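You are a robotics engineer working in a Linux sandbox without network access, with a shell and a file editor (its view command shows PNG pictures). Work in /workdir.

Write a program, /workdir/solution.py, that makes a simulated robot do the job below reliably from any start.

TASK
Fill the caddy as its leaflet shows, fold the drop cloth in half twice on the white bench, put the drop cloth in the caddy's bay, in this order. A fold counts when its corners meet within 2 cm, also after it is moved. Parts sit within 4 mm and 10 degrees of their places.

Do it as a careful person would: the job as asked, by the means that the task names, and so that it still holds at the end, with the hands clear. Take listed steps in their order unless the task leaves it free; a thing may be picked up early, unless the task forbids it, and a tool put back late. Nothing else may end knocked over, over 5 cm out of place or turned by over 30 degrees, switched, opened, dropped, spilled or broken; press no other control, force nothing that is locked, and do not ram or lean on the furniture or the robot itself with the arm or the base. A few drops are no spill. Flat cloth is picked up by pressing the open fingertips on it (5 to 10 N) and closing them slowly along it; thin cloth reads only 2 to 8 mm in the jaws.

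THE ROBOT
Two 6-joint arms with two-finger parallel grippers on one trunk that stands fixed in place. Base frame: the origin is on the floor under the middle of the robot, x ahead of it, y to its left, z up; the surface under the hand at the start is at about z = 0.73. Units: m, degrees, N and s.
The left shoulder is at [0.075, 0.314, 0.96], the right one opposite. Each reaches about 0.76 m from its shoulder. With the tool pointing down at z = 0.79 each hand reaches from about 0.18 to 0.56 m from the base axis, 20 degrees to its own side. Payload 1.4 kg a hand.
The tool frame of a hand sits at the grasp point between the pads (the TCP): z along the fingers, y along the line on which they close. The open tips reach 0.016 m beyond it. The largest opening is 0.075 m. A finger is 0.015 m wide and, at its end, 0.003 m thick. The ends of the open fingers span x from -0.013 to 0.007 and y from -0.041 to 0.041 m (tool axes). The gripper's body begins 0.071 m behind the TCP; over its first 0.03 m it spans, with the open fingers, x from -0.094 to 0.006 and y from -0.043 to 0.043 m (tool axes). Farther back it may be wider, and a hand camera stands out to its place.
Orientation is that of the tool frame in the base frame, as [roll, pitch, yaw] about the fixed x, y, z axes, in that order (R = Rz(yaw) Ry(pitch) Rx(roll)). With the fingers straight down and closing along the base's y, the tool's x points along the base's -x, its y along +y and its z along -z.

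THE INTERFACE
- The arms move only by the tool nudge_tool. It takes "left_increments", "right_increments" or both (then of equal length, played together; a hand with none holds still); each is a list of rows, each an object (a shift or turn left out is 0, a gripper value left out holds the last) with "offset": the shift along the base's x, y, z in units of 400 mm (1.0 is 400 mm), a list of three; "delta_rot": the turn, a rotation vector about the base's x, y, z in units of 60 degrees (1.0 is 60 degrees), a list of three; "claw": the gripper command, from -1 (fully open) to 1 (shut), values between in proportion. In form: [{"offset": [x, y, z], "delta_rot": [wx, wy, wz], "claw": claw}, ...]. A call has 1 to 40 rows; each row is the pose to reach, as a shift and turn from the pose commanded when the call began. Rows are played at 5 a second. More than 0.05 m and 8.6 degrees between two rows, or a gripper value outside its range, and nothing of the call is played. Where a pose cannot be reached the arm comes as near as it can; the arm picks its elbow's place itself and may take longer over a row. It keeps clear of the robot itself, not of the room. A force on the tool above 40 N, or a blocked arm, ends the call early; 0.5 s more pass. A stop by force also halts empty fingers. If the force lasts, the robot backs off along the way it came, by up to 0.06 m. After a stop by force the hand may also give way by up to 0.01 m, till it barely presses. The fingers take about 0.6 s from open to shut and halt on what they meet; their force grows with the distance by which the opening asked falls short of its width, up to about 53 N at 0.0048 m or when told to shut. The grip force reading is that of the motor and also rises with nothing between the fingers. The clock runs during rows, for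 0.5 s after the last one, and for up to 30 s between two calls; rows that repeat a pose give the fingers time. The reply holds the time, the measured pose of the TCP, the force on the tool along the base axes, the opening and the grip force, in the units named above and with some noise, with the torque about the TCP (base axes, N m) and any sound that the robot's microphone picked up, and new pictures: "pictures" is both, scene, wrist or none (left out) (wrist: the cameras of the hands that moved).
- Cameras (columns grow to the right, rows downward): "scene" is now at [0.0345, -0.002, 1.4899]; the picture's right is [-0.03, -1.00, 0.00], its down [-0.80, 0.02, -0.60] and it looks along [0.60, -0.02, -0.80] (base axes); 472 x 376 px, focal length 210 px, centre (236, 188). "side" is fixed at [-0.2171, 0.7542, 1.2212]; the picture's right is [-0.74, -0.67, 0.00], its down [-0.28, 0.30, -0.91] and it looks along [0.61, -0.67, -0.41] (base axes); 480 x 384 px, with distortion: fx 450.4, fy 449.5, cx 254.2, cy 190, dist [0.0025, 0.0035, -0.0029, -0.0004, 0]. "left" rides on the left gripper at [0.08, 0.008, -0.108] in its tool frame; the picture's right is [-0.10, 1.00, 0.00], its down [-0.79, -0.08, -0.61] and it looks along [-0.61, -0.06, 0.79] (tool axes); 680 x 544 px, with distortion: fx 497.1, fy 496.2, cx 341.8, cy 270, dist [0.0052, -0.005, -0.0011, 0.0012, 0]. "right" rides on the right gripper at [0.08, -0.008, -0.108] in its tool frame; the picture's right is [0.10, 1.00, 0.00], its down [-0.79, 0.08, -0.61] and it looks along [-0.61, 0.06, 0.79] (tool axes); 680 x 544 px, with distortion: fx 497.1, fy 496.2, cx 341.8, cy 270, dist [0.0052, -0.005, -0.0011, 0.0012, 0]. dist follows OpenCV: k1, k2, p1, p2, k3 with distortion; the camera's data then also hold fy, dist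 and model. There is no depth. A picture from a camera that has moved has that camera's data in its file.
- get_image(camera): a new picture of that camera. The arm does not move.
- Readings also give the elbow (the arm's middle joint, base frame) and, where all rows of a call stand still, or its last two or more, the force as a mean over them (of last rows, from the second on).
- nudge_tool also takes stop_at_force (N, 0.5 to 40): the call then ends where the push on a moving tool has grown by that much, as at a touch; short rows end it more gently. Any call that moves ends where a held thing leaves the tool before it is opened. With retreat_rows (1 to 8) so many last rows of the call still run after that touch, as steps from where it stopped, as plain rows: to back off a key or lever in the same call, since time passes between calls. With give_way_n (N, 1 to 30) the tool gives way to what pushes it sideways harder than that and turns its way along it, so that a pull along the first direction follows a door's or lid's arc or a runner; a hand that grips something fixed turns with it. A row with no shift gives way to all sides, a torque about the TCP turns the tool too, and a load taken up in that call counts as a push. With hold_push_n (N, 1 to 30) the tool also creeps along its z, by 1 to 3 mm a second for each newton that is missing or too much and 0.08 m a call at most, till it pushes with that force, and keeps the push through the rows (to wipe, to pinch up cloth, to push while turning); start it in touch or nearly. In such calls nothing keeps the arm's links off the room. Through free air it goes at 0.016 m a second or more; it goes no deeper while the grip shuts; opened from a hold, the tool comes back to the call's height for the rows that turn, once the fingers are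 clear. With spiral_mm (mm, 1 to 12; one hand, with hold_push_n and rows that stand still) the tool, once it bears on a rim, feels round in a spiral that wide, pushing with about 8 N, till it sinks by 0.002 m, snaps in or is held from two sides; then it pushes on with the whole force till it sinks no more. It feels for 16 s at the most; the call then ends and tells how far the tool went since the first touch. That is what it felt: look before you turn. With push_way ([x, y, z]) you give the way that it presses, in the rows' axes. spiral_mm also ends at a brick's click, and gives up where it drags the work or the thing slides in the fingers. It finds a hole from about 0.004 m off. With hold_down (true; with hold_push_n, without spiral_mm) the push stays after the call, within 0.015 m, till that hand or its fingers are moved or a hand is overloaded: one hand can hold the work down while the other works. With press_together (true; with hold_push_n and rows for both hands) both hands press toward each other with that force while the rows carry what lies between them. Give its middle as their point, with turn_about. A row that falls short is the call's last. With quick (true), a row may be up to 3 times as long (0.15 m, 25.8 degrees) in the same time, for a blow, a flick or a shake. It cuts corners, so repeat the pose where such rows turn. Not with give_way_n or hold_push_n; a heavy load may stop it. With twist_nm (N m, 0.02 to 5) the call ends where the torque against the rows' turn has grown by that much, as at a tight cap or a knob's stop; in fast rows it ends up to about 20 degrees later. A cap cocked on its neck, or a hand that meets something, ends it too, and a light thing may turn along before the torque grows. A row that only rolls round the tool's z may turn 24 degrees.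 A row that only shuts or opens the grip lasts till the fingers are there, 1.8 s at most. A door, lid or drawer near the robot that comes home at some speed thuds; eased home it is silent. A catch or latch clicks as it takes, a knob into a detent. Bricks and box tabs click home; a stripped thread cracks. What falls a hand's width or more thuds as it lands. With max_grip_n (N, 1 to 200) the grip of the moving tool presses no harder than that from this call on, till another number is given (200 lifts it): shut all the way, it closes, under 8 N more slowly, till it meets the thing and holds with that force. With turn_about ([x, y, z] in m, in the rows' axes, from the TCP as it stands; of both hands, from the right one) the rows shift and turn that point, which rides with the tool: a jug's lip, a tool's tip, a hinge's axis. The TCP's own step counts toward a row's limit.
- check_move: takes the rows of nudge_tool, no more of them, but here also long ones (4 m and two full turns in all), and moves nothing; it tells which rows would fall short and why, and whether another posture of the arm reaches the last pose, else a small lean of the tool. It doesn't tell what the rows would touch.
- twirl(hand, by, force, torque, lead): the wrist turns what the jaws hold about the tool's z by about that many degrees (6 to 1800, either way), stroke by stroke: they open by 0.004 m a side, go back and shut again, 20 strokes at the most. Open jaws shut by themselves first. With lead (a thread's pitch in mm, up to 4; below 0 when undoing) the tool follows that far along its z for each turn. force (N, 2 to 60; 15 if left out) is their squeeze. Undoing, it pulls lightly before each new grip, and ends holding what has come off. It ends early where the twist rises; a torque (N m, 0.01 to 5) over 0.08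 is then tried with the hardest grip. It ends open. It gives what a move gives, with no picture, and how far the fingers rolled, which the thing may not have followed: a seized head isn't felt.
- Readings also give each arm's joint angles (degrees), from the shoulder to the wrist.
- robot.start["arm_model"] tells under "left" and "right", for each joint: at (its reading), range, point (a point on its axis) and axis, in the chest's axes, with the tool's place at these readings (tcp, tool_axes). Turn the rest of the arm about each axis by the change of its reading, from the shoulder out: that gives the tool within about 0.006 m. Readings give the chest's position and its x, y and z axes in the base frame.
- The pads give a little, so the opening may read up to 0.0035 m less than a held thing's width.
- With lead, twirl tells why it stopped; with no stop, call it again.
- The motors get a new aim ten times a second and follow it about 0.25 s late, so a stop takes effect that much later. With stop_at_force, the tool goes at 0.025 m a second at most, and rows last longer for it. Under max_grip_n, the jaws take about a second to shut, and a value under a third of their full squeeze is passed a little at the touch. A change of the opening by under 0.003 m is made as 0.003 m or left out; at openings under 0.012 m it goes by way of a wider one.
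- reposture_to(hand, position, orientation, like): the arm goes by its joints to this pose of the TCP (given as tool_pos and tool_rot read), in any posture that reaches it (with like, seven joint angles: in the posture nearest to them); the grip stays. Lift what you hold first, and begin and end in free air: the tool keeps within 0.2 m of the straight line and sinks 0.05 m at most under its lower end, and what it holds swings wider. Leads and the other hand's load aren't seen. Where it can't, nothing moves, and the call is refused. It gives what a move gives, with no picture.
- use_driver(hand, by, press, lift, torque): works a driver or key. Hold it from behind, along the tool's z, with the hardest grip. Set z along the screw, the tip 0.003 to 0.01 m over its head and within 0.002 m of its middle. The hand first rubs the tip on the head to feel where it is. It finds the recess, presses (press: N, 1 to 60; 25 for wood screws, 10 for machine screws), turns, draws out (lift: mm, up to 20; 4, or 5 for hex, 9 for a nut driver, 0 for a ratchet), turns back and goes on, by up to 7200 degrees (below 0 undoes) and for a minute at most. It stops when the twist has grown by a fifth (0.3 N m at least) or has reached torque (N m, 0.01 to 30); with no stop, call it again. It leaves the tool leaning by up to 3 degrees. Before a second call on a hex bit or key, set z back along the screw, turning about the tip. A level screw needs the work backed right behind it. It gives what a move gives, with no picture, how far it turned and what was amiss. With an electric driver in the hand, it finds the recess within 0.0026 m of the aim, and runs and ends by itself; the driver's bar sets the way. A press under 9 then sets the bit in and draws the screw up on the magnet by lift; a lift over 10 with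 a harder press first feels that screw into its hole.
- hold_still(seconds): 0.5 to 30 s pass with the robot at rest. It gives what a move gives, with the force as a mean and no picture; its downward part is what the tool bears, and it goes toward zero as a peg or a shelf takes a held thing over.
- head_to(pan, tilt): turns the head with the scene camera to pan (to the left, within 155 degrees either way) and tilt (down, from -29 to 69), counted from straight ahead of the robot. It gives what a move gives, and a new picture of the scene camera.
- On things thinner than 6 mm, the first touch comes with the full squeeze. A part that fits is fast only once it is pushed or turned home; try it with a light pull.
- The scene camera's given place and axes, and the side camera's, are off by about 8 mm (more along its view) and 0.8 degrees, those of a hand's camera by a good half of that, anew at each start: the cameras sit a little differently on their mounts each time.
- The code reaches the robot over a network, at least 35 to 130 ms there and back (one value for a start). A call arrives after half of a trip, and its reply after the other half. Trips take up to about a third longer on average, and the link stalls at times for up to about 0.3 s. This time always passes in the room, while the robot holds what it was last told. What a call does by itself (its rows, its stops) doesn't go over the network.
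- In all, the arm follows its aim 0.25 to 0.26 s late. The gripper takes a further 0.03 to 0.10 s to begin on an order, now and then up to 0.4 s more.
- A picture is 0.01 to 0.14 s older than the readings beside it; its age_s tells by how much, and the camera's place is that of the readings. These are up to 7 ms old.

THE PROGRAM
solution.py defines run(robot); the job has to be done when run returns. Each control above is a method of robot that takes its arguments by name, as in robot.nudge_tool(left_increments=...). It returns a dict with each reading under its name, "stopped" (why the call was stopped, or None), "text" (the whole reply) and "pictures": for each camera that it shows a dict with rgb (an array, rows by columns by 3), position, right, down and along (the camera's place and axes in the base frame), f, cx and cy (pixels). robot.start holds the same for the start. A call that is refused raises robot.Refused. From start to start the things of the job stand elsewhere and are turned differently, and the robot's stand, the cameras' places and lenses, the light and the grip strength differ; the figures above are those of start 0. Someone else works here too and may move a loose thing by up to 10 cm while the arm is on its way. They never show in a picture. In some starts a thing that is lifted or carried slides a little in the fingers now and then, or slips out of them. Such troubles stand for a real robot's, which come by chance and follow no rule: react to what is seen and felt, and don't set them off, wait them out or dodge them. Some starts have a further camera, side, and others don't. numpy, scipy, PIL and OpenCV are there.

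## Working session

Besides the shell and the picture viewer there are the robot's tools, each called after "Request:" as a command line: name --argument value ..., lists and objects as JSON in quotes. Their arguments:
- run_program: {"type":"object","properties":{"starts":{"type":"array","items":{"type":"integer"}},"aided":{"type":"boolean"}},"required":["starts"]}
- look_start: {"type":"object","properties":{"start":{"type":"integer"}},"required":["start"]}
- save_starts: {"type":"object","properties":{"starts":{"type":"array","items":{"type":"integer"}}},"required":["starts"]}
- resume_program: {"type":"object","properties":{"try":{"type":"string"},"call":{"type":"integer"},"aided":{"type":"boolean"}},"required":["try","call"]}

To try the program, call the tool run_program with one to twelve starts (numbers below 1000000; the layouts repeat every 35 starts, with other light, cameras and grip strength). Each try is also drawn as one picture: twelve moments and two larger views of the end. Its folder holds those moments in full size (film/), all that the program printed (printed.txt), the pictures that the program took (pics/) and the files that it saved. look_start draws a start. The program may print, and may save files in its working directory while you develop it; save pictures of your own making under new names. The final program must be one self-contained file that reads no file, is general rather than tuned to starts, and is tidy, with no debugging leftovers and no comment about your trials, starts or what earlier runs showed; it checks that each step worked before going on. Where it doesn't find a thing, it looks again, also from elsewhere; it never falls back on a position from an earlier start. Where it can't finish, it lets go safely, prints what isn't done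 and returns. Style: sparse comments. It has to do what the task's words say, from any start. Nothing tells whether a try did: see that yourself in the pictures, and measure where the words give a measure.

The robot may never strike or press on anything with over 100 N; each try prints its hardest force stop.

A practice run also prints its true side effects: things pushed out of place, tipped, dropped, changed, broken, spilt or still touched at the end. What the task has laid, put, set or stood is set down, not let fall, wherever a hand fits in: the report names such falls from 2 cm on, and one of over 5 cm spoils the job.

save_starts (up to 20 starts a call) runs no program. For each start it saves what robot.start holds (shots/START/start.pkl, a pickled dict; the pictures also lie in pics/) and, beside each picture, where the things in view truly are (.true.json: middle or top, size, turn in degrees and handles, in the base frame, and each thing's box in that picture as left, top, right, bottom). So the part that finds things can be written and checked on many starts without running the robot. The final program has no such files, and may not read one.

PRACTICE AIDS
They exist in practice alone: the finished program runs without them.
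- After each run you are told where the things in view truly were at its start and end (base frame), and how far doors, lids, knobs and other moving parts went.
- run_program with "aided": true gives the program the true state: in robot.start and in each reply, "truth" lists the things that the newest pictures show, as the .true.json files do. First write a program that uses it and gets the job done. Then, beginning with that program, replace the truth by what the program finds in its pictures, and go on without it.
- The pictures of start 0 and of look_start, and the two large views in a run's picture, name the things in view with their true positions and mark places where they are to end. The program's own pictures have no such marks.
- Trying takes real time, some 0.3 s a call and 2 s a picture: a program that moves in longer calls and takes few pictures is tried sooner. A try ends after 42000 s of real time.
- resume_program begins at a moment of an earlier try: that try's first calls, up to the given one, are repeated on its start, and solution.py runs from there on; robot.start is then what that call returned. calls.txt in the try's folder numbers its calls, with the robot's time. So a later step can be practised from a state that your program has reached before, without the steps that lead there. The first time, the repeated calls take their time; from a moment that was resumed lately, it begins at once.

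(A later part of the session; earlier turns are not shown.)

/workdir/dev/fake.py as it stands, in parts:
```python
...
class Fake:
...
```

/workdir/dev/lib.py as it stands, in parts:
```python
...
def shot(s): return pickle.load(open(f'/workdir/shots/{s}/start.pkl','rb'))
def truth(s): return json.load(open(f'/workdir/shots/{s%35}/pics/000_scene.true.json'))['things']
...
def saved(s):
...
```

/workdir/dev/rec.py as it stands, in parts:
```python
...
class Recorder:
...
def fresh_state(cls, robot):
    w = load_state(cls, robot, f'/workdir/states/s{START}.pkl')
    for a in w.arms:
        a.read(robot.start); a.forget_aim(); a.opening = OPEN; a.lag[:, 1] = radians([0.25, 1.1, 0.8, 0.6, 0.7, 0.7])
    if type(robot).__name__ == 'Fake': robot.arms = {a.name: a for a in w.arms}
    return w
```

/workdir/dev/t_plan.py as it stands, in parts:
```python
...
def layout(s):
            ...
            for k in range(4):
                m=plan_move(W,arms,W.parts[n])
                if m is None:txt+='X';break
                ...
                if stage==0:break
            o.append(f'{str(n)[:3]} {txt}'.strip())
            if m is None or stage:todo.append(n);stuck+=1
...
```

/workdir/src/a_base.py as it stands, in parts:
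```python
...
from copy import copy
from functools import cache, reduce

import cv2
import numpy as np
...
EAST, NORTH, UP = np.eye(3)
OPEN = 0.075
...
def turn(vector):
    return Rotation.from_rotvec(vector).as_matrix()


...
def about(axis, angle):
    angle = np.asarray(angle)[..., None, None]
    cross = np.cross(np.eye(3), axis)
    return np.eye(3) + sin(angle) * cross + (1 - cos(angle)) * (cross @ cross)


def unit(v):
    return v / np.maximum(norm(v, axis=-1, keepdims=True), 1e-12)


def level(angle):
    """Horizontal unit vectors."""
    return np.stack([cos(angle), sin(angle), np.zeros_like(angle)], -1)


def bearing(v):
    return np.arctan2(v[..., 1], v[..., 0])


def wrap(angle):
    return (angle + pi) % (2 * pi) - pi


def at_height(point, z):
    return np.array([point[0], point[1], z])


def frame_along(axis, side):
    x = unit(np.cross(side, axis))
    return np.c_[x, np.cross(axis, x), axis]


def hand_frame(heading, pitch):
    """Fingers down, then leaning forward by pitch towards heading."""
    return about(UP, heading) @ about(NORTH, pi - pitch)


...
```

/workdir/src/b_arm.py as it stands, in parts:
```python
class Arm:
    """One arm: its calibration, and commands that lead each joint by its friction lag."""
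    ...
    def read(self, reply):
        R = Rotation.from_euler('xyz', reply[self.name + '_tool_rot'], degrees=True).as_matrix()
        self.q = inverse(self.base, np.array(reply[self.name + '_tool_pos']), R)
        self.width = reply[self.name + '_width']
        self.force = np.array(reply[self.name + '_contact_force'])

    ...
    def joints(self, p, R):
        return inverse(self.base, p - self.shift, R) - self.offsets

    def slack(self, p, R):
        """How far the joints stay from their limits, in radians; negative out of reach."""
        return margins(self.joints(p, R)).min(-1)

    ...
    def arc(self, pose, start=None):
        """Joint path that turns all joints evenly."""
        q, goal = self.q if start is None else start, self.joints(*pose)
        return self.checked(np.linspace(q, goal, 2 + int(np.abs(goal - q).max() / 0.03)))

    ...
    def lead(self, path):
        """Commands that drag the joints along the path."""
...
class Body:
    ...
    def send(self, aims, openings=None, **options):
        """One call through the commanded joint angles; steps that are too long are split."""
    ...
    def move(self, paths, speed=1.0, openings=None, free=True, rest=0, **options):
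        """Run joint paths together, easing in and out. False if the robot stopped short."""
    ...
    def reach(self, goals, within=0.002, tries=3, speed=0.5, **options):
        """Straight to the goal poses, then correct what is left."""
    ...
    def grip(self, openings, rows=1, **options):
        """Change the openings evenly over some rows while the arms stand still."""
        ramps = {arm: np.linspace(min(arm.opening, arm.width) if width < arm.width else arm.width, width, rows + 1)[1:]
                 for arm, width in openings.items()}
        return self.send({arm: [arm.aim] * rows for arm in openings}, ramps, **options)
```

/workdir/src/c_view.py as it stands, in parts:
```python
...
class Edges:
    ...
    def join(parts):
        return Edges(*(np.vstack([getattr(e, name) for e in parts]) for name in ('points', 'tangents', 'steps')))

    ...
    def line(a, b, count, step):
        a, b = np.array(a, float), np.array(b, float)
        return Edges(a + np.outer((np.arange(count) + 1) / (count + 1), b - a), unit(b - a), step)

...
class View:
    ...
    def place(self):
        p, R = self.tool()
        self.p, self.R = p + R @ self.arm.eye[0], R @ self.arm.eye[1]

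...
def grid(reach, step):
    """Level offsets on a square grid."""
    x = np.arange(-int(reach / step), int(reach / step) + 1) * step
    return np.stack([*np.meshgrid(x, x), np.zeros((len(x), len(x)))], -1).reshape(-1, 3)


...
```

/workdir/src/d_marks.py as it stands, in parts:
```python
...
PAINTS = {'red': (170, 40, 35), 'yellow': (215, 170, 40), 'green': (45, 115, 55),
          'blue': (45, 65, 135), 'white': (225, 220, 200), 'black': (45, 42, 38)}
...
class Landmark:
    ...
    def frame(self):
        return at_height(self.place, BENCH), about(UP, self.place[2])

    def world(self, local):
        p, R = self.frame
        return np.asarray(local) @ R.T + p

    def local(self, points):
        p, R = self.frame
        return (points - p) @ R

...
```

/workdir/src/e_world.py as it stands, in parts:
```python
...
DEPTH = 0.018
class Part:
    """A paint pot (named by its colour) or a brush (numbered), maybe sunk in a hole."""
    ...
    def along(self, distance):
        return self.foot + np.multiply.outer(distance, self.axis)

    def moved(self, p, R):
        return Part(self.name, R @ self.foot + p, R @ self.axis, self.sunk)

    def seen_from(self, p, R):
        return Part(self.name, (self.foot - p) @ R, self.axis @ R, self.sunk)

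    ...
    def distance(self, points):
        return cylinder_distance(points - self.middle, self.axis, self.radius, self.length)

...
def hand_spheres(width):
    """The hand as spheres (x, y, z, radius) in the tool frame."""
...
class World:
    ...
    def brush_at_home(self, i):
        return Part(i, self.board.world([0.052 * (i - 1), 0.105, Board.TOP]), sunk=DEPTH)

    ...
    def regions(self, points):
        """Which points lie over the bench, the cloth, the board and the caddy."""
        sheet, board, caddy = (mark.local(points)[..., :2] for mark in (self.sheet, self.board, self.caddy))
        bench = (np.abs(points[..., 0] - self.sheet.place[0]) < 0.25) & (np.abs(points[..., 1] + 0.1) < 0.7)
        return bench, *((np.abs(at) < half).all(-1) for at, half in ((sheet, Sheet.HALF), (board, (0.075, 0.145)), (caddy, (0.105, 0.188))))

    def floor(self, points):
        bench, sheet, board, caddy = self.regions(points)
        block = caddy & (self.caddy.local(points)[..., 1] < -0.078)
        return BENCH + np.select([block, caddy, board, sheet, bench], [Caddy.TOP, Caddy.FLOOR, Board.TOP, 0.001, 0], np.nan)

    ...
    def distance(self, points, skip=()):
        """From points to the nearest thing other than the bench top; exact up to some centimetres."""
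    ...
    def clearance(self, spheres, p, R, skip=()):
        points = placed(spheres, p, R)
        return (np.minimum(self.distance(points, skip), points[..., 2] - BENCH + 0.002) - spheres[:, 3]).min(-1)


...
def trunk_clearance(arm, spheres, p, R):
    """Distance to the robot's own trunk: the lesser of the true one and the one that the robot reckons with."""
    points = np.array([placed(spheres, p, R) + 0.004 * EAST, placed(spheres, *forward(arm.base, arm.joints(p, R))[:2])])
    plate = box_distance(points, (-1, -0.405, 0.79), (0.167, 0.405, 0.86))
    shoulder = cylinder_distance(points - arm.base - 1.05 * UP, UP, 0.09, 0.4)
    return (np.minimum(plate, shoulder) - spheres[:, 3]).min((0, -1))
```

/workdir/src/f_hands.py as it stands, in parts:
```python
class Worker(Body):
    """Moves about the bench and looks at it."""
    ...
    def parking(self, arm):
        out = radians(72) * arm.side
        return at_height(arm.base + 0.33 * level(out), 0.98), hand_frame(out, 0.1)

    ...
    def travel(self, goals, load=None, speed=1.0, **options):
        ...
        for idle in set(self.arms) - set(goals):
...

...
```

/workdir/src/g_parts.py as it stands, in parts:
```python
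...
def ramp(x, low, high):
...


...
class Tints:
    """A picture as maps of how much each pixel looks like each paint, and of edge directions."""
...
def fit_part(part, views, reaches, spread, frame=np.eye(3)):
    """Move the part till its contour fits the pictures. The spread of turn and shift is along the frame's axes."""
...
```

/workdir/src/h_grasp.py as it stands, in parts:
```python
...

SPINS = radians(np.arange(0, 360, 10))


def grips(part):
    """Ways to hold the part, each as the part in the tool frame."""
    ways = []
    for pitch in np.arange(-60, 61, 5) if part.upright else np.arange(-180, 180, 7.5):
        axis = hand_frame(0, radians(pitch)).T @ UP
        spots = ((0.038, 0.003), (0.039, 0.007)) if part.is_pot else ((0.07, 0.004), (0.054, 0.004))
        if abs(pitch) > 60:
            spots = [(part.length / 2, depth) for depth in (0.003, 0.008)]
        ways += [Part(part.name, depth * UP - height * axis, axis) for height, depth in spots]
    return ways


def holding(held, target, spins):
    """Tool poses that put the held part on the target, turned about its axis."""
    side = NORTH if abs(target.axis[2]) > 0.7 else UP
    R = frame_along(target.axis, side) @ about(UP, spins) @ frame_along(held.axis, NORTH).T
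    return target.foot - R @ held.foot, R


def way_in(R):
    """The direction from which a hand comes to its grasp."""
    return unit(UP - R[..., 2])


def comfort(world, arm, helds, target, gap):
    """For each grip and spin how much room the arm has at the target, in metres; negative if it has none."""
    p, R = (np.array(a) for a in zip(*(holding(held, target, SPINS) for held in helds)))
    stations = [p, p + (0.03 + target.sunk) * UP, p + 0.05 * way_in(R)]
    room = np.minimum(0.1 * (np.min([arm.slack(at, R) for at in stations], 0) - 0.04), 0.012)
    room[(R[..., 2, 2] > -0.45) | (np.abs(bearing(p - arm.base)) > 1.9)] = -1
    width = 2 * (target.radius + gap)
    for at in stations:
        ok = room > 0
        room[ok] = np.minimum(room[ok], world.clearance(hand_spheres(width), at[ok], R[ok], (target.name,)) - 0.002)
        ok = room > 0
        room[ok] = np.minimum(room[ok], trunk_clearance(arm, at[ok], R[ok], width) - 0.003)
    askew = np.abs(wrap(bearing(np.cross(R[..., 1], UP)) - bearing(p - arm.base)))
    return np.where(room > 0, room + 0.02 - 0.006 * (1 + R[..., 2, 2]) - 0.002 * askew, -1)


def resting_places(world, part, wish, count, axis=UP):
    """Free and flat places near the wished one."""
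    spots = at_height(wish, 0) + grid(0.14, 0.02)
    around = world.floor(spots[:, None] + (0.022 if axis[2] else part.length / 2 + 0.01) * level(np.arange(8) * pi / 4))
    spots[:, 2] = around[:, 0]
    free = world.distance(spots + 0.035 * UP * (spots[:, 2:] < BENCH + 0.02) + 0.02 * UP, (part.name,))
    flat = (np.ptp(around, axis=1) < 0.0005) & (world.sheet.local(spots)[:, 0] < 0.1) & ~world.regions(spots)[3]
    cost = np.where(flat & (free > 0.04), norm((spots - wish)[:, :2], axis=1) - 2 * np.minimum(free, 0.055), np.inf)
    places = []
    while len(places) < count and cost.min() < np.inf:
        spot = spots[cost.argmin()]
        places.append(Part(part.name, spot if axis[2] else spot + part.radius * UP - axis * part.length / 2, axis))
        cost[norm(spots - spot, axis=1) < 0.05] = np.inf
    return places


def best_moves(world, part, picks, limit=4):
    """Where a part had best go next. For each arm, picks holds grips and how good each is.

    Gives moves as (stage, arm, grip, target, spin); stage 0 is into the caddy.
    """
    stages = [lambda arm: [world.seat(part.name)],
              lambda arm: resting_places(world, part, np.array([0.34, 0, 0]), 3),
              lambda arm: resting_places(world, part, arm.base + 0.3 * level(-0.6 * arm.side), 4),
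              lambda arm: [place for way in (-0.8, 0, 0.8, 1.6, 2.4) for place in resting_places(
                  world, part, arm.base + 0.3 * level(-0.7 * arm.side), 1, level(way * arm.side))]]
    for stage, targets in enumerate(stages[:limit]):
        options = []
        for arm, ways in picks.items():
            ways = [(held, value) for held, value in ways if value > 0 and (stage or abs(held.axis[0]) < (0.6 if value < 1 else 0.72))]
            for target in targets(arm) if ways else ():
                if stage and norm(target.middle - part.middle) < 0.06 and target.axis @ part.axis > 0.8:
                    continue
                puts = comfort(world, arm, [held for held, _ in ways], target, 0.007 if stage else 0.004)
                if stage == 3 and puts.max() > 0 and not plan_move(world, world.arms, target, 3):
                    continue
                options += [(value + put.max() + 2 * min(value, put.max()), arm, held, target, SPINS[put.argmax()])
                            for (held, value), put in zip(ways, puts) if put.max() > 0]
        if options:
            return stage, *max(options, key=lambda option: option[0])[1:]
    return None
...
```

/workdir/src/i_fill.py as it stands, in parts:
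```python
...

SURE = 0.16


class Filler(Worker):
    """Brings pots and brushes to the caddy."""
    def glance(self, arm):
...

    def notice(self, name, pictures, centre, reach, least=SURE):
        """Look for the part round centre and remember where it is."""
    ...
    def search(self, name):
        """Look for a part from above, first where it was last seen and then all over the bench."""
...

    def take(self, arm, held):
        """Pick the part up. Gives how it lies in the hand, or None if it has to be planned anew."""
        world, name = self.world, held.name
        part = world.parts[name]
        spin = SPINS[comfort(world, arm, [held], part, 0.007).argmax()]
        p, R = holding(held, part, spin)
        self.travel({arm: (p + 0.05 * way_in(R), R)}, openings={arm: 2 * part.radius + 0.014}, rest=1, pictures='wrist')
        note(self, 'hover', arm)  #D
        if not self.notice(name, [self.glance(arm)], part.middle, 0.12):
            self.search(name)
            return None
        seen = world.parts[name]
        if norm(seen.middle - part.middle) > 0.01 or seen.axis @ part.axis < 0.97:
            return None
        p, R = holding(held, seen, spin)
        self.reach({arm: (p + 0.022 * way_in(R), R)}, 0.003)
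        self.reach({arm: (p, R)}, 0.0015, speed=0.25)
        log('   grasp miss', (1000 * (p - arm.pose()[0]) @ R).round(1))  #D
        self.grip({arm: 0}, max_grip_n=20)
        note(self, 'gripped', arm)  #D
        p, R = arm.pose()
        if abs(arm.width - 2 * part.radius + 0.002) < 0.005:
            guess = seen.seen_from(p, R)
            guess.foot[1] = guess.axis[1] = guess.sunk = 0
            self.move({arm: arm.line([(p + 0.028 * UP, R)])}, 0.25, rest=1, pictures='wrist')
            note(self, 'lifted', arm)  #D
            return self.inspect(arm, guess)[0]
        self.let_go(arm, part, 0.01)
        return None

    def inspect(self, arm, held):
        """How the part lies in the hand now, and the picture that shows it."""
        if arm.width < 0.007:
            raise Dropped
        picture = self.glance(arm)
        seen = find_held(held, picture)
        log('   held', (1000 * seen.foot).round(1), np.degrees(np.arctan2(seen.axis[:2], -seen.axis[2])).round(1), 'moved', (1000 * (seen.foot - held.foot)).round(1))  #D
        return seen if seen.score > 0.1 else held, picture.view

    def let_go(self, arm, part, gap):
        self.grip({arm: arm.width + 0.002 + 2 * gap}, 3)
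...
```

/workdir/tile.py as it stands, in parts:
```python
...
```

```bash
cd /workdir && python3 - <<'EOF'
s=open('src/h_grasp.py').read()
a=s.index('def grips');b=s.index('def resting_places')
s=s[:a]+'''def grips(part):
    """Ways to hold the part, each as the part in the tool frame."""
    ways = []
    for pitch in np.arange(-60, 61, 5) if part.upright else np.arange(-180, 180, 7.5):
        axis = hand_frame(0, radians(pitch)).T @ UP
        spots = ((0.036, 0.002), (0.039, 0.006)) if part.is_pot else ((0.069, 0.003), (0.054, 0.003), (0.06, 0.009))
        if abs(pitch) > 60:
            spots = [(part.length / 2, depth) for depth in (0.003, 0.009)]
        ways += [Part(part.name, depth * UP - height * axis, axis) for height, depth in spots]
    return ways


def pitch_of(held):
    return np.arctan2(-held.axis[0], -held.axis[2])


def holding(held, target, spins):
    """Tool poses that put the held part on the target, turned about its axis."""
    side = NORTH if abs(target.axis[2]) > 0.7 else UP
    R = frame_along(target.axis, side) @ about(UP, spins) @ frame_along(held.axis, NORTH).T
    return target.foot - R @ held.foot, R


def way_out(p, R, sunk):
    """The poses by which a hand leaves its grasp."""
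    lifted = p + (0.012 + sunk) * UP
    return [(lifted, R), (lifted + 0.035 * unit(UP - R[..., 2]), R)]


def leaning(held, seat, spins, lean, height):
    """Tool poses that hold the part's foot at a height over the hole's rim, with the hand pitched further by lean."""
    p, R = holding(Part(held.name, held.foot, about(NORTH, lean) @ held.axis), seat, spins)
    return p + (DEPTH + height) * seat.axis, R


def comfort(world, arm, helds, target, gap, lean=0):
    """For each grip and spin how much room the arm has at the target, in metres; negative if it has none."""
    p, R = (np.array(a) for a in zip(*(holding(held, target, SPINS) for held in helds)))
    stations = [(p, R), *way_out(p, R, target.sunk)]
    for height in (-0.005, 0.025) if lean else ():
        stations.append([np.array(a) for a in zip(*(leaning(held, target, SPINS, lean, height) for held in helds))])
    room = np.minimum(0.1 * (np.min([arm.slack(*pose) for pose in stations], 0) - 0.04), 0.012)
    room[(R[..., 2, 2] > -0.45) | (np.abs(bearing(p - arm.base)) > 1.9)] = -1
    spheres = hand_spheres(2 * (target.radius + gap))
    for at, axes in stations:
        ok = room > 0
        room[ok] = np.minimum(room[ok], world.clearance(spheres, at[ok], axes[ok], (target.name,)) - 0.002)
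        ok = room > 0
        room[ok] = np.minimum(room[ok], trunk_clearance(arm, spheres, at[ok], axes[ok]) - 0.003)
    askew = np.abs(wrap(bearing(np.cross(R[..., 1], UP)) - bearing(p - arm.base)))
    return np.where(room > 0, room + 0.02 - 0.006 * (1 + R[..., 2, 2]) - 0.002 * askew, -1)


'''+s[b:]
open('src/h_grasp.py','w').write(s)
EOF
cat > /tmp/f.py <<'EOF'
__name__='x'
exec(open('/workdir/dev/t_plan.py').read())
for s in map(int,sys.argv[1:]):
    W=layout(s);a=Arm('right',shot(s));o=[]
    for n in [*PAINTS,0,1,2]:
        seat=W.seat(n);G=grips(seat);pt=np.degrees([pitch_of(h) for h in G]);t=''
        for lean in (.19,-.19):
            v=comfort(W,a,G,seat,.004,lean).max(1);ok=pt[(v>0)&(pt>9)&(pt<46)]
            t+='%d-%d'%(round(ok.min()),round(ok.max())) if len(ok) else 'X';t+='/' if lean>0 else ''
        o.append(t);W.parts[n]=seat
    print(s,' '.join('%-11s'%x for x in o),flush=True)
EOF
export OMP_NUM_THREADS=1; python3 /tmp/f.py 0 1 2 3 4 5 6 7 8 9 > /tmp/o1 & python3 /tmp/f.py 10 11 12 13 14 15 16 17 18 19 > /tmp/o2; wait; cat /tmp/o1 /tmp/o2
```

```text
0 10-45/10-45 10-45/10-45 10-45/10-45 10-45/20-45 10-45/10-45 10-45/10-45 10-45/10-45 10-45/10-45 10-45/10-45
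1 10-45/10-45 10-45/10-45 10-45/10-45 X/25-30     10-45/10-45 10-45/10-45 10-45/10-45 10-45/10-45 10-45/10-45
2 10-45/10-45 10-45/10-45 10-45/10-45 10-45/10-45 10-45/10-45 10-45/10-45 10-45/10-45 10-45/10-45 10-45/10-45
3 15-45/25-45 15-45/25-45 15-45/25-45 25-45/40-45 25-45/40-45 25-45/40-45 15-45/30-45 25-45/35-45 30-45/45-45
4 10-45/10-45 10-45/10-45 10-45/10-45 10-45/10-45 10-45/10-45 10-45/10-45 10-45/10-45 10-35/10-45 10-25/10-35
5 20-45/30-45 10-45/10-45 10-45/10-45 20-45/35-45 10-45/10-45 10-45/10-45 10-45/10-45 10-45/10-45 10-45/10-45
6 15-45/25-45 10-45/10-45 10-45/10-45 15-45/25-45 10-45/10-45 10-45/10-45 10-45/10-45 10-45/10-45 10-45/10-45
7 10-45/10-45 10-45/10-45 10-45/10-45 10-45/10-45 10-45/10-45 10-45/10-45 10-45/10-45 10-45/10-45 10-45/10-45
8 10-45/10-45 10-45/10-45 10-45/10-45 10-45/10-45 10-45/10-45 10-45/10-45 10-45/10-45 10-45/10-45 10-45/10-45
9 10-45/10-45 10-45/10-45 10-45/10-45 10-45/10-45 10-45/10-45 10-45/10-45 10-45/10-45 10-45/10-45 10-45/10-45
10 10-45/10-45 10-45/10-45 10-45/10-45 10-45/10-45 10-45/10-45 10-45/10-45 10-45/10-45 10-45/10-45 10-45/10-45
11 10-45/10-45 10-45/10-45 10-45/10-45 10-45/10-45 10-45/10-45 10-45/10-45 10-45/10-45 10-45/10-45 10-45/10-45
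12 10-45/10-45 10-45/10-45 10-45/10-45 10-45/10-45 10-45/10-45 10-45/10-45 10-45/10-45 10-45/10-45 10-45/10-45
13 10-45/10-45 10-45/10-45 10-45/10-45 10-45/10-45 10-45/10-45 10-45/10-45 10-45/10-45 10-45/10-45 10-45/10-45
14 10-45/10-45 10-45/10-45 10-45/10-45 10-45/10-45 10-45/10-45 10-45/10-45 10-45/10-45 10-45/10-45 10-45/10-45
15 10-45/10-45 10-45/10-45 10-45/10-45 10-45/10-45 10-45/10-45 10-45/10-45 10-45/10-45 10-45/10-45 15-45/25-45
16 20-45/30-45 15-45/30-45 15-45/30-45 30-45/40-45 30-45/40-45 30-45/40-45 15-45/30-45 25-45/35-45 30-45/45-45
17 10-45/10-45 10-45/10-45 10-45/10-45 10-45/10-45 10-45/10-45 10-45/10-45 10-45/10-45 10-45/10-45 10-45/10-45
18 25-45/40-45 15-45/25-45 10-45/10-45 25-45/40-45 15-45/30-45 10-45/10-45 10-45/10-45 10-45/10-45 10-45/10-45
19 20-45/35-45 10-45/10-45 10-45/10-45 25-45/40-45 15-45/25-45 10-45/10-45 10-45/10-45 10-45/10-45 10-45/10-45
```

```bash
cd /workdir && python3 - <<'EOF'
s=open('src/h_grasp.py').read()
a=s.index('def resting_places')
s=s[:a]+'''def resting_places(world, part, wish, count, axis=UP):
    """Free and flat places near the wished one, off the cloth if that can be."""
    spots = at_height(wish, 0) + grid(0.26, 0.0125)
    around = world.floor(spots[:, None] + (part.radius + 0.01 if axis[2] else part.length / 2 + 0.01) * level(np.arange(8) * pi / 4))
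    spots[:, 2] = around[:, 0]
    free = world.distance(spots + 0.055 * UP, (part.name,))
    _, cloth, _, caddy = world.regions(spots)
    usable = (np.ptp(around, axis=1) < 0.0005) & (world.sheet.local(spots)[:, 0] < 0.1) & ~caddy & (free > 0.035) & (spots[:, 0] > 0.24)
    cost = norm((spots - wish)[:, :2], axis=1) - 2 * np.minimum(free, 0.055) + cloth * (0.15 if part.is_pot else 0.3)
    cost[~usable] = np.inf
    for _ in range(count):
        if cost.min() < np.inf:
            spot = spots[cost.argmin()]
            cost[norm(spots - spot, axis=1) < 0.05] = np.inf
            yield Part(part.name, spot if axis[2] else spot + part.radius * UP - axis * part.length / 2, axis)


class Move(NamedTuple):
    worth: float
    arm: Arm
    held: Part
    target: Part
    spin: float
    lean: float


def moves_to(world, arm, ways, target, lean=0):
    """The ways to put a part on the target; ways holds grips and how good each is to take."""
    puts = comfort(world, arm, [held for held, _ in ways], target, 0.004 if lean else 0.007, lean) if ways else ()
    return [Move(value + put.max() + 2 * min(value, put.max()) + 0.02 * ramp(abs(pitch_of(held)), 0.1, 0.4) + 0.005 * np.sign(lean),
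                 arm, held, target, SPINS[put.argmax()], lean) for (held, value), put in zip(ways, puts) if put.max() > 0]


def best_move(world, part, picks, stages=range(4)):
    """Where a part had best go next: its seat, between the arms, upright near one arm, or lying another way."""
    places = {1: lambda arm: resting_places(world, part, np.array([0.33, 0, 0]), 12),
              2: lambda arm: resting_places(world, part, arm.base + 0.3 * level(-0.6 * arm.side), 6),
              3: lambda arm: (place for way in (0, 0.8, -0.8, 1.6, 2.4) for place in resting_places(
                  world, part, arm.base + 0.3 * level(-0.7 * arm.side), 1, level(way * arm.side)))}
    for stage in stages:
        options = []
        for arm, ways in picks.items():
            if not stage:
                ways = [(held, value) for held, value in ways if (0.15 if len(ways) > 1 else -0.3) < pitch_of(held) < 0.9]
                options += [move for lean in (LEAN, -LEAN) for move in moves_to(world, arm, ways, world.seat(part.name), lean)]
                continue
            for target in places[stage](arm) if ways else ():
                if norm(target.middle - part.middle) > 0.04 or target.axis @ part.axis < 0.8 or len(ways) == 1:
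                    moves = moves_to(world, arm, ways, target)
                    if moves and (stage == 2 or plan_move(world, target, range(stage))):
                        options += moves
                        break
        if options:
            return max(options, key=lambda move: move.worth)
    return None


def plan_move(world, part, stages=range(4)):
    helds = grips(part)
    picks = {arm: [way for way in zip(helds, comfort(world, arm, helds, part, 0.007).max(1)) if way[1] > 0] for arm in world.arms}
    return best_move(world, part, picks, stages)
'''
s=s.replace("SPINS = radians(np.arange(0, 360, 10))\n","SPINS = radians(np.arange(0, 360, 10))\nLEAN = radians(11)\n")
open('src/h_grasp.py','w').write(s)
s=open('src/a_base.py').read().replace("from functools import cache, reduce\n","from functools import cache, reduce\nfrom typing import NamedTuple\n");open('src/a_base.py','w').write(s)
s=open('dev/t_plan.py').read()
a=s.index("                m=plan_move");b=s.index("            o.append(f")
s=s[:a]+'''                m=plan_move(W,W.parts[n])
                if m is None:txt+='X';break
                t=m.target;stage=not m.lean;txt+='%s%d%s '%(m.arm.name[0],round(np.degrees(pitch_of(m.held))),'+-'[m.lean<0] if m.lean else 'L' if not t.upright else 'C' if W.regions(t.foot)[1] else 'b');W.parts[n]=t
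                if stage==0:break
'''+s[b:]
s=s.replace("'+-'[m.lean<0]","'+-'[int(m.lean<0)]")
open('dev/t_plan.py','w').write(s)
EOF
export OMP_NUM_THREADS=1; python3 dev/t_plan.py 0 1 2 3 4 5 6 7 8 9 > /tmp/o1 & python3 dev/t_plan.py 10 11 12 13 14 15 16 17 18 19 > /tmp/o2; wait; cat /tmp/o1 /tmp/o2
```

```text
0 6s red l53b r25+|yel l25b r25+|gre l45+|blu r50+|whi l50+|bla l35+|0 l40+|1 l35+|2 l40+
1 12s red r35+|yel l105L l60C r25+|gre r25+|blu l25C r30-|whi X|bla r50+|whi l-45C r25+|0 l25b r25+|1 r50+|2 r40+
2 22s red X|yel l25C r25+|gre l-52C r25+|blu r30+|whi l30C r25+|bla l25C r25+|red l113L l60C r25+|0 l25b r25+|1 l25b r35+|2 l25b r35+
3 16s red l25C r25+|yel l35C r25+|gre l25C r25+|blu r40+|whi l53C r25+|bla l25C r25+|0 l25b r25+|1 l25b r40+|2 r45+
4 4s red l40+|yel l40+|gre l40+|blu r50+|whi l45+|bla r-45C l25+|0 l40+|1 l35+|2 l30+
5 9s red l25b r25+|yel l25b r25+|gre l-67L l53b r25+|blu l25b r25+|whi r40+|bla l45+|0 l45+|1 l40+|2 l40+
6 17s red l25C r25+|yel r45+|gre l25C r25+|blu l25C r25+|whi l25C r25+|bla r40+|0 l25b r25+|1 l25b r40+|2 l25b r40+
7 9s red l30+|yel l40+|gre l50+|blu l25+|whi l35+|bla r25+|0 l25b r25+|1 l25b r40+|2 r50-
8 9s red l25+|yel l30+|gre l-75L l-52b r25+|blu l25+|whi l25+|bla r50+|0 l25b r25+|1 l50+|2 l50+
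9 16s red l35+|yel l45+|gre l25C r25+|blu r25+|whi l50+|bla l50+|0 l25b r25+|1 l25b r25+|2 l25b r30+
10 9s red l25+|yel l30+|gre r40+|blu l25+|whi l105L l53C l25+|bla l-113L l45+|0 l25b r25+|1 l50+|2 l45+
11 14s red r50+|yel l53C r25+|gre l25C r25+|blu l35+|whi r35+|bla l30C r25+|0 l25b r25+|1 l25b r30+|2 r50+
12 11s red l40+|yel r30+|gre r25+|blu l30+|whi l40+|bla l20C r25+|0 l25b r25+|1 l25b r35+|2 r50+
13 3s red l45+|yel l35+|gre l30+|blu l35+|whi l25+|bla l25+|0 l30+|1 l30+|2 l30+
14 17s red r25+|yel l25C r25+|gre l53C r25+|blu r25+|whi r40+|bla l40C r25+|0 l25b r25+|1 l25b r25+|2 l25b r35+
15 22s red l113L l53C r25+|yel r50+|gre l25C r25+|blu l35C r25+|whi l25C r25+|bla r35+|0 l25b r25+|1 l25b r25+|2 l25b r25+
16 11s red l25C r25+|yel r50+|gre l25C r25+|blu l25C r30+|whi r40+|bla r30+|0 l25b r25+|1 r45+|2 r35+
17 3s red l45+|yel l40+|gre l40+|blu l45+|whi l30+|bla r25+|0 l45+|1 l35+|2 l25+
18 14s red r30+|yel l-52b r25+|gre l25b r25+|blu l25b r25+|whi l25b r25+|bla l30b r25+|0 l25b r25+|1 l25b r40+|2 l50+
19 15s red r35+|yel l25C r25+|gre l30C r25+|blu l25C r25+|whi r40+|bla l-113L l53C r25+|0 l25b r25+|1 l25b r40+|2 l50+
```

```bash
cd /workdir && python3 - <<'EOF'
s=open('src/h_grasp.py').read()
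old=s[s.index("                ways = [(held, value) for held, value in ways if (0.15"):s.index("                continue\n            for target")]
new='''                for lean in (LEAN, -LEAN):
                    low, high = (0.15, 0.82) if len(ways) > 1 else (-0.3, 0.95)
                    fit = [way for way in ways if low < pitch_of(way[0]) < high - max(lean, 0)]
                    options += moves_to(world, arm, fit, world.seat(part.name), lean)
'''
s=s.replace(old,new);open('src/h_grasp.py','w').write(s)
EOF
export OMP_NUM_THREADS=1; python3 dev/t_plan.py 0 1 2 3 4 5 6 7 8 9 > /tmp/o1 & python3 dev/t_plan.py 10 11 12 13 14 15 16 17 18 19 > /tmp/o2; wait; cat /tmp/o1 /tmp/o2; cat dev/fake.py dev/dry_fill.py mk.sh
```

```text
0 11s red l53b r25+|yel l25b r25+|gre l25b r25+|blu l25b r25+|whi l30b r25+|bla l35+|0 l35+|1 l35+|2 l35+
1 17s red r35+|yel l105L l60C r25+|gre r25+|blu l25C r30-|whi X|bla l25C r25+|whi l-45C r25+|0 l25b r25+|1 l25b r35+|2 r45-
2 20s red X|yel l25C r25+|gre l-52C r25+|blu r30+|whi l30C r25+|bla l25C r25+|red l113L l60C r25+|0 l25b r25+|1 l25b r35+|2 l25b r35+
3 15s red l25C r25+|yel l35C r25+|gre l25C r25+|blu r40-|whi l53C r25+|bla l25C r25+|0 l25b r25+|1 l25b r35+|2 r45-
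4 7s red l25C r25+|yel l35+|gre r45-|blu r45-|whi l45-|bla r-45C l25+|0 l25b r25+|1 l35+|2 l30+
5 15s red l25b r25+|yel l25b r25+|gre l-67L l53b r25+|blu l25b r25+|whi r40-|bla l25b r25+|0 l25b r25+|1 l25b r25+|2 l35+
6 15s red l25C r25+|yel r45-|gre l25C r25+|blu l25C r25+|whi l25C r25+|bla r40-|0 l25b r25+|1 l25b r25+|2 l25b r25+
7 12s red l30+|yel l25b r25+|gre l25b r25+|blu l25+|whi l35+|bla r25+|0 l25b r25+|1 l25b r35+|2 l25b r35+
8 10s red l25+|yel l30+|gre l-75L l-52b r25+|blu l25+|whi l25+|bla r45-|0 l25b r25+|1 l25b r35+|2 l25b r35+
9 15s red l35+|yel l25C r25+|gre l25C r25+|blu r25+|whi l25C r25+|bla l25C r25+|0 l25b r25+|1 l25b r25+|2 l25b r30+
10 17s red l25+|yel l30+|gre r40-|blu l25+|whi l105L l53C l25+|bla l-113L l53C l35+|0 l25b r25+|1 l25b r35+|2 l25b r25+
11 17s red l25C r25+|yel l53C r25+|gre l25C r25+|blu l35+|whi r35+|bla l30C r25+|0 l25b r25+|1 l25b r30+|2 l25b r30+
12 13s red l35+|yel r30+|gre r25+|blu l30+|whi l25C r25+|bla l20C r25+|0 l25b r25+|1 l25b r35+|2 l25b r35+
13 3s red l25b r25+|yel l35+|gre l30+|blu l35+|whi l25+|bla l25+|0 l30+|1 l30+|2 l30+
14 13s red r25+|yel l25C r25+|gre l53C r25+|blu r25+|whi r40-|bla l40C r25+|0 l25b r25+|1 l25b r25+|2 l25b r35+
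15 17s red l113L l53C r25+|yel l25C r25+|gre l25C r25+|blu l35C r25+|whi l25C r25+|bla r35+|0 l25b r25+|1 l25b r25+|2 l25b r25+
16 12s red l25C r25+|yel l25C r25+|gre l25C r25+|blu l25C r30+|whi r40-|bla r30+|0 l25b r25+|1 r45-|2 r35+
17 9s red l25b r25+|yel l25b r25+|gre l20b r25+|blu l45-|whi l30+|bla r25+|0 l25b r25+|1 l35+|2 l25+
18 11s red r30+|yel l-52b r25+|gre l25b r25+|blu l25b r25+|whi l25b r25+|bla l30b r25+|0 l25b r25+|1 l25b r25+|2 l25b r25+
19 13s red r35+|yel l25C r25+|gre l30C r25+|blu l25C r25+|whi r35+|bla l-113L l53C r25+|0 l25b r25+|1 l25b r25+|2 l25b r25+
# ideal robot for dry runs of a driver: exec after lib.py
class Fake:
    class Refused(Exception): pass
    def __init__(s, start):
        s.start = shot(start); s.r = {k: v for k, v in s.start.items()}; s.t = 0; s.n = 0
        s.pose = {h: (np.array(s.r[h + '_tool_pos']), Rotation.from_euler('xyz', s.r[h + '_tool_rot'], degrees=True).as_matrix()) for h in ('left', 'right')}
        s.truth = {t['name']: t for t in truth(start)}; s.fresh = truth(start)
    def floor(s, h, p, R):
        a = getattr(s, 'arms', {}).get(h)
        if a is None: return 0
        p, R = a.pose(inverse(a.base, p, R)); return BENCH + .001 - (p + R @ [0, 0, .0145])[2]
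    def nudge_tool(s, **k):
        for h in ('left', 'right'):
            rows = k.get(h + '_increments')
            if rows:
                p, R = s.pose[h]; r = rows[-1]; s.pose[h] = p, R = p + .4 * np.array(r['offset']), turn(np.array(r['delta_rot']) * pi / 3) @ R
                s.r[h + '_tool_pos'] = p + UP * max(0, s.floor(h, p, R)); s.r[h + '_tool_rot'] = Rotation.from_matrix(R).as_euler('xyz', degrees=True); s.r[h + '_width'] = max(.003, (1 - r['claw']) / 2 * OPEN); n = len(rows)
        s.t += n * .2 + .6; s.n += 1
        return {**s.r, 'time': s.t, 'stopped': None, 'text': ''}
    def __getattr__(s, name):
        if name.startswith('_'): raise AttributeError(name)
        return lambda **k: {**s.r, 'time': s.t, 'stopped': None, 'text': ''}
exec(open('/workdir/dev/lib.py').read())
def note(*a):pass
r=Replay('005_start3');w=Filler(r);w.world=w.overview();w.world.arms=w.arms;views=w.survey()
exec(open('/workdir/dev/fake.py').read())
f=Fake(3);f.r={k:v for k,v in w.reply.items() if k!='pictures'};f.pose={a.name:forward(a.base,a.aim)[:2] for a in w.arms};w.robot=f;f.arms={}
Arm.learn=lambda *a:None
for a in w.arms:a.lag[:]=[0,1e-5]
fs=find_seat
def find_seat(n,v,W,h):fs(n,v,W,h);return W.seat(n),1
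v0=views[0]
def pic(arm):
    v=copy(v0);v.arm=arm;v.q=arm.q;v.play=np.zeros(6);v.place();return v
w.picture=pic
n0=w.notice
def notice(name,pictures,*a):
    n0(name,pictures,*a);
    if len(pictures)==1:w.world.parts[name]=keep.get(name) or w.world.parts[name]
    return True
def notice2(name,pictures,*a):
    keep[name]=w.world.parts.get(name);return notice(name,pictures,*a)
keep={};w.notice=notice2
g=f.nudge_tool
def nudge(**k):
    r=g(**k)
    for h in ('left','right'):
        if r[h+'_width']<.004:r[h+'_width']=.028 if cur[0] in PAINTS else .013
    return r
f.nudge_tool=nudge;cur=[0];adv=w.advance
def advance(n):cur[0]=n;return adv(n)
w.advance=advance
fh=find_held
def find_held(held,p):
    fh(held,p);held.score=1;return held
_log=log
def log(*a):
    if a[0][0]!=' ':print(*a)
w.fill(views);print(f.t,f.n)
#!/bin/bash
# mk.sh driver : src + dev harness + experiment driver -> solution.py
cat /workdir/src/*.py /workdir/dev/rec.py /workdir/dev/$1.py > /workdir/solution.py && python -m py_compile /workdir/solution.py
```

```bash
cd /workdir && python3 - <<'EOF'
s=open('src/i_fill.py').read()
a=s.index('    def take(self')
s=s[:a]+'''    def take(self, arm, held):
        """Pick the part up. Gives how it lies in the hand, or None if it has to be planned anew."""
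        world, name = self.world, held.name
        part = world.parts[name]
        spin = SPINS[comfort(world, arm, [held], part, 0.007).argmax()]
        self.travel({arm: way_out(*holding(held, part, spin), part.sunk)[1]},
                    openings={arm: 2 * part.radius + 0.014}, rest=1, pictures='wrist')
        note(self, 'hover', arm)  #D
        if not self.notice(name, [self.glance(arm)], part.middle, 0.12):
            self.search(name)
            return None
        seen = world.parts[name]
        if norm(seen.middle - part.middle) > 0.01 or seen.axis @ part.axis < 0.97:
            return None
        p, R = holding(held, seen, spin)
        self.move({arm: arm.line([way_out(p, R, part.sunk)[0], (p, R)])}, 0.3)
        if norm(arm.pose()[0] - p) > 0.002:
            self.reach({arm: (p, R)}, 0.002, 2, 0.2)
        log('   grasp miss', (1000 * (p - arm.pose()[0]) @ R).round(1))  #D
        self.grip({arm: 0}, max_grip_n=GRIP)
        note(self, 'gripped', arm)  #D
        p, R = arm.pose()
        if abs(arm.width - 2 * part.radius + 0.002) > 0.005:
            self.let_go(arm, part, 0.01)
            return None
        guess = seen.seen_from(p, R)
        guess.foot[1] = guess.axis[1] = guess.sunk = 0
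        self.move({arm: arm.line(way_out(p, R, part.sunk))}, 0.3, rest=1, pictures='wrist')
        note(self, 'lifted', arm)  #D
        return self.inspect(arm, guess)[0]

    def inspect(self, arm, held):
        """How the part lies in the hand now, and the picture that shows it."""
        if arm.width < 1.4 * held.radius:
            raise Dropped
        picture = self.glance(arm)
        seen, score = find_held(held, picture)
        log('   held', (1000 * seen.foot).round(1), np.degrees(np.arctan2(seen.axis[:2], -seen.axis[2])).round(1), 'moved', (1000 * (seen.foot - held.foot)).round(1))  #D
        return seen if score > 0.1 else held, picture.view

    def let_go(self, arm, part, gap):
        self.grip({arm: arm.width + 0.002 + 2 * gap}, 3)
        self.move({arm: arm.line(way_out(*arm.pose(), part.sunk))}, 0.3, rest=1, pictures='wrist')
        note(self, 'left', arm)  #D

    def set_down(self, arm, held, target, spin):
        self.travel({arm: way_out(*holding(held, target, spin), 0.01)[0]}, held, rest=1, pictures='wrist')
        note(self, 'above', arm)  #D
        held = self.inspect(arm, held)[0]
        p, R = holding(held, target, spin)
        self.reach({arm: (p + 0.005 * UP, R)}, 0.0015, 2, 0.25)
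        for depth in (0.003, 0.006, 0.009):
            self.move({arm: arm.line([(p - depth * UP, R)])}, 0.1, free=False)
            log('   down', (1000 * (arm.pose()[0] - p)).round(1), held.moved(*arm.pose()).axis)  #D
            if arm.pose()[0][2] > p[2] - depth + 0.0015:
                break
        self.world.parts[held.name] = target
        self.let_go(arm, target, 0.007)
        self.notice(held.name, [self.glance(arm)], target.middle, 0.1)

    def sight_seat(self, arm, held, seat):
        """The part in the hand, its seat, and its foot's offset from the middle of the hole's rim."""
        held, view = self.inspect(arm, held)
        found, share = find_seat(held.name, view, self.world, held)
        seat = found if share > 0.3 else seat
        off = held.moved(*arm.pose()).foot - seat.along(DEPTH)
        log('   seat share %.2f' % share, (1000 * (seat.foot - self.world.seat(held.name).foot)).round(1), 'OFF', (1000 * off).round(1))  #D
        return held, seat, off

    def advance(self, name):
        """Bring the part one move nearer to its seat. False if no hand gets at it."""
        world = self.world
        if name not in world.parts:
            self.search(name)
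        move = plan_move(world, world.parts[name])
        if move is None:
            return False
        arm = move.arm
        log('MOVE', name, arm.name, 'pitch %.0f' % np.degrees(pitch_of(move.held)), 'lean %.2f' % move.lean, move.target.foot, 't %.0f' % self.reply['time'])  #D
        try:
            held = self.take(arm, move.held)
            if held:
                move = best_move(world, world.parts[name], {arm: [(held, 1)]})
                if not (move.lean and self.insert(arm, held, move.spin, move.lean)):
                    self.set_down(arm, held, move.target, move.spin)
        except Dropped:
            log('DROPPED', name)  #D
            self.grip({arm: OPEN})
            self.search(name)
        return True

    def fill(self, views):
        world = self.world
        pictures = [Tints(view, world) for view in views if view.arm is self.left]
        for name in sorted(PAINTS, key='white'.__eq__):
            self.notice(name, pictures, world.board.frame[0], 0.28, 0.11)
        for group in (list(PAINTS), [0, 1, 2]):
            for name in group * 2:
                for _ in range(6):
                    if name in world.done or not self.advance(name):
                        break
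'''
s=s.replace("SURE = 0.16\n","SURE = 0.16\nGRIP = 25\n")
open('src/i_fill.py','w').write(s)
EOF
cat > dev/y2.py <<'EOF'
def true_parts(w, robot):
    for t in robot.truth.values():
        c = t['name'].split()[0]
        if c in PAINTS:
            ax = UP if t['tilt'] < 30 else level(radians(t['yaw'] - 90))
            w.world.parts[c] = Part(c, np.array(t['centre']) - .022 * ax, ax)
    for i in range(3): w.world.parts[i] = w.world.brush_at_home(i)
class Trial(Filler):
    def insert(self, arm, held, spin, lean0):
        seat = self.world.seat(held.name); r = held.radius
        self.travel({arm: leaning(held, seat, spin, lean0, .022)}, held, rest=1, pictures='wrist')
        held, seat, off = self.sight_seat(arm, held, seat)
        rng = np.random.default_rng(START)
        R0 = holding(held, seat, spin)[1]; h = unit(np.cross(R0[:, 1], UP)); v = np.cross(UP, h)
        def pose(tilt, shift, height):
            R = turn(np.cross(UP, tilt[0] * h + tilt[1] * v)) @ holding(held, seat, spin)[1]
            return seat.along(DEPTH + height) + shift[0] * h + shift[1] * v - R @ held.foot, R
        def play(keys, rows, **k):
            t = np.r_[0, np.cumsum(rows)]; K = np.stack([np.interp(np.arange(1, t[-1] + 2), t, c) for c in np.transpose(keys)], 1)
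            return self.send({arm: arm.lead([arm.joints(*pose(x[:2], x[2:4], x[4])) for x in K])}, pictures='wrist', **k)
        methods = ['+', '-', '0', '+', '-', 'o', '+', '-', '0', '+', '-', 'o', '+', '+' if lean0 > 0 else '-']
        for i, m in enumerate(methods):
            last = i == len(methods) - 1
            size = 0 if last else rng.choice([0, .001, .002]) if m == '0' else rng.choice([.0015, .0025, .0035, .0045]); a = rng.integers(8) * pi / 4
            du, dv = size * cos(a), size * sin(a); s = -1 if m == '-' else 1; L = LEAN if held.is_pot else radians(13)
            if m in '+-':
                keys = [(-s * L, 0, s * .003, 0, r * L + .004), (-s * L, 0, s * .003, 0, 0), (-s * L, 0, -s * .003, 0, -.004), (0, 0, -s * .001, 0, -.008)]; rows = [3, 4, 6]
            elif m == '0':
                keys = [(0, 0, 0, 0, .004), (0, 0, 0, 0, -.007)]; rows = [5]
            else:
                keys = [(-.12, 0, 0, 0, r * .12 + .004)] + [(-.12 * cos(b), .12 * sin(b), 0, 0, -.003 - .0003 * b) for b in np.arange(9) * pi / 4] + [(0, 0, 0, 0, -.008)]; rows = [3] + [2] * 8 + [4]
            keys = np.array(keys) + [0, 0, du, dv, 0]
            if min(arm.slack(*pose(x[:2], x[2:4], x[4])) for x in keys) < 0 or min(self.world.clearance(hand_spheres(2 * r), *pose(x[:2], x[2:4], x[4]), (held.name,)) for x in keys) < .001:
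                log('TRIAL', m, 'skipped'); continue
            p, R = arm.pose(); x = keys[0]
            self.move({arm: arm.line([(p + max(0, .008 - off[2]) * UP, R), pose(x[:2], x[2:4], x[4] + .006), pose(x[:2], x[2:4], x[4])])}, .3, rest=1, pictures='wrist')
            held.sunk = 0; held, seat, off = self.sight_seat(arm, held, seat); before = held.foot
            err = np.array([off @ h, off @ v, off[2]]) - x[2:]
            play(keys, rows); note(self, 'entered', arm)
            held.sunk = .006; held, seat, off = self.sight_seat(arm, held, seat)
            log('TRIAL', m, 'err %.1f %.1f' % (1000 * du, 1000 * dv), 'ready miss', (1000 * err).round(1), '=> at', (1000 * np.array([off @ h, off @ v, off[2]])).round(1), 'IN' if off[2] < -.003 else 'OUT', 'tilt %.1f' % np.degrees(np.arccos(held.moved(*arm.pose()).axis[2])), 'slid', (1000 * (held.foot - before)).round(1))
        if off[2] < -.003:
            self.move({arm: arm.line([pose([0, 0], [0, 0], -DEPTH - .004)])}, .15, free=False, rest=1, pictures='wrist'); note(self, 'home', arm)
            held.sunk = DEPTH; held, seat, off = self.sight_seat(arm, held, seat)
            self.let_go(arm, seat, .004)
            fit = fit_part(seat, [self.picture(arm)], (0.003, 0.002, 0.001), [0.05, 0.05, 0.05, 0.003, 0.003, 0.005])
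            log('   SEATED', (1000 * (fit.foot - seat.foot)).round(1), fit.axis, round(fit.quality, 2))
        self.world.done.add(held.name)
        return True
WHICH = {0: 0, 2: 1, 4: 1, 9: 2, 13: 0, 1: 'green', 3: 'blue', 5: 'blue', 6: 'black', 7: 'red', 12: 'green', 16: 'white'}
def run(robot):
    global GRIP
    GRIP = 35 if START in (3, 5, 7, 2, 13) else 20
    robot = robot if type(robot).__name__ == 'Fake' else Recorder(robot); t0 = time.time()
    w = fresh_state(Trial, robot); w.world.arms = w.arms
    try:
        true_parts(w, robot)
        w.move({arm: arm.arc(w.parking(arm)) for arm in w.arms})
        for k in range(5):
            if w.world.done or not w.advance(WHICH[START]): break
    except Exception: log(traceback.format_exc()); print('ERR')
    log('real %.0f' % (time.time() - t0), 'sim', w.reply['time'], 'done', w.world.done)
LIMIT = 200
EOF
cat > dev/dry2.py <<'EOF'
# dry run of a fill driver with an ideal robot and blind vision: dry2.py driver start...
exec(open('/workdir/dev/lib.py').read());exec(open('/workdir/dev/fake.py').read());exec(open('/workdir/dev/rec.py').read());exec(open(f'/workdir/dev/{sys.argv[1]}.py').read())
Arm.learn=lambda *a:None
def log(*a):
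    if os.environ.get('V') or str(a[0])[:4] in ('MOVE','TRIA','Trac','real'):print(*a)
def note(*a):pass
Fake.floor=lambda *a:0
def pic(self,arm):
    v=copy(V0);v.arm=arm;v.q=arm.q;v.play=np.zeros(6);v.width=arm.width;v.place();return v
V0=saved(3)[1][0];Worker.picture=pic
fs,fh,fp=find_seat,find_held,find_part
def find_seat(n,v,W,h):return W.seat(n),1
def find_held(held,p):return copy(held),1
Filler.notice=lambda *a:True
Filler.glance=lambda self,arm:type('T',(),{'view':self.picture(arm)})
adv=Filler.advance;cur=[0]
def advance(self,n):
    cur[0]=n
    for a in self.arms:a.lag[:]=[0,1e-5]
    return adv(self,n)
Filler.advance=advance;g=Fake.nudge_tool
def nudge(self,**k):
    r=g(self,**k)
    for h in ('left','right'):
        if r[h+'_width']<.004:r[h+'_width']=.028 if cur[0] in PAINTS else .013
    return r
Fake.nudge_tool=nudge
for START in map(int,sys.argv[2:]):
    print('--',START);run(Fake(START))
EOF
export OMP_NUM_THREADS=1; python3 dev/dry2.py y2 0 1 2 3 4 5 6 7 9 12 13 16 | grep -v '^TRIAL.*err' | uniq -c | cut -c1-200
```

```text
      1 -- 0
      1 Traceback (most recent call last):
      1   File "<string>", line 57, in run
      1   File "<string>", line 5, in true_parts
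      1 KeyError: 'tilt'
      1 
      1 ERR
      1 real 0 sim 0.0 done set()
      1 -- 1
      1 Traceback (most recent call last):
      1   File "<string>", line 57, in run
      1   File "<string>", line 5, in true_parts
      1 KeyError: 'tilt'
      1 
      1 ERR
      1 real 0 sim 0.0 done set()
      1 -- 2
      1 Traceback (most recent call last):
      1   File "<string>", line 57, in run
      1   File "<string>", line 5, in true_parts
      1 KeyError: 'tilt'
      1 
      1 ERR
      1 real 0 sim 0.0 done set()
      1 -- 3
      1 Traceback (most recent call last):
      1   File "<string>", line 57, in run
      1   File "<string>", line 5, in true_parts
      1 KeyError: 'tilt'
      1 
      1 ERR
      1 real 0 sim 0.0 done set()
      1 -- 4
      1 Traceback (most recent call last):
      1   File "<string>", line 57, in run
      1   File "<string>", line 5, in true_parts
      1 KeyError: 'tilt'
      1 
      1 ERR
      1 real 0 sim 0.0 done set()
      1 -- 5
      1 Traceback (most recent call last):
      1   File "<string>", line 57, in run
      1   File "<string>", line 5, in true_parts
      1 KeyError: 'tilt'
      1 
      1 ERR
      1 real 0 sim 0.0 done set()
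      1 -- 6
      1 Traceback (most recent call last):
      1   File "<string>", line 57, in run
      1   File "<string>", line 5, in true_parts
      1 KeyError: 'tilt'
      1 
      1 ERR
      1 real 0 sim 0.0 done set()
      1 -- 7
      1 Traceback (most recent call last):
      1   File "<string>", line 57, in run
      1   File "<string>", line 5, in true_parts
      1 KeyError: 'tilt'
      1 
      1 ERR
      1 real 0 sim 0.0 done set()
      1 -- 9
      1 Traceback (most recent call last):
      1   File "<string>", line 57, in run
      1   File "<string>", line 5, in true_parts
      1 KeyError: 'tilt'
      1 
      1 ERR
      1 real 0 sim 0.0 done set()
      1 -- 12
      1 Traceback (most recent call last):
      1   File "<string>", line 57, in run
      1   File "<string>", line 5, in true_parts
      1 KeyError: 'tilt'
      1 
      1 ERR
      1 real 0 sim 0.0 done set()
      1 -- 13
      1 Traceback (most recent call last):
      1   File "<string>", line 57, in run
      1   File "<string>", line 5, in true_parts
      1 KeyError: 'tilt'
      1 
      1 ERR
      1 real 0 sim 0.0 done set()
      1 -- 16
      1 Traceback (most recent call last):
      1   File "<string>", line 57, in run
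      1   File "<string>", line 5, in true_parts
      1 KeyError: 'tilt'
      1 
      1 ERR
      1 real 0 sim 0.0 done set()
```

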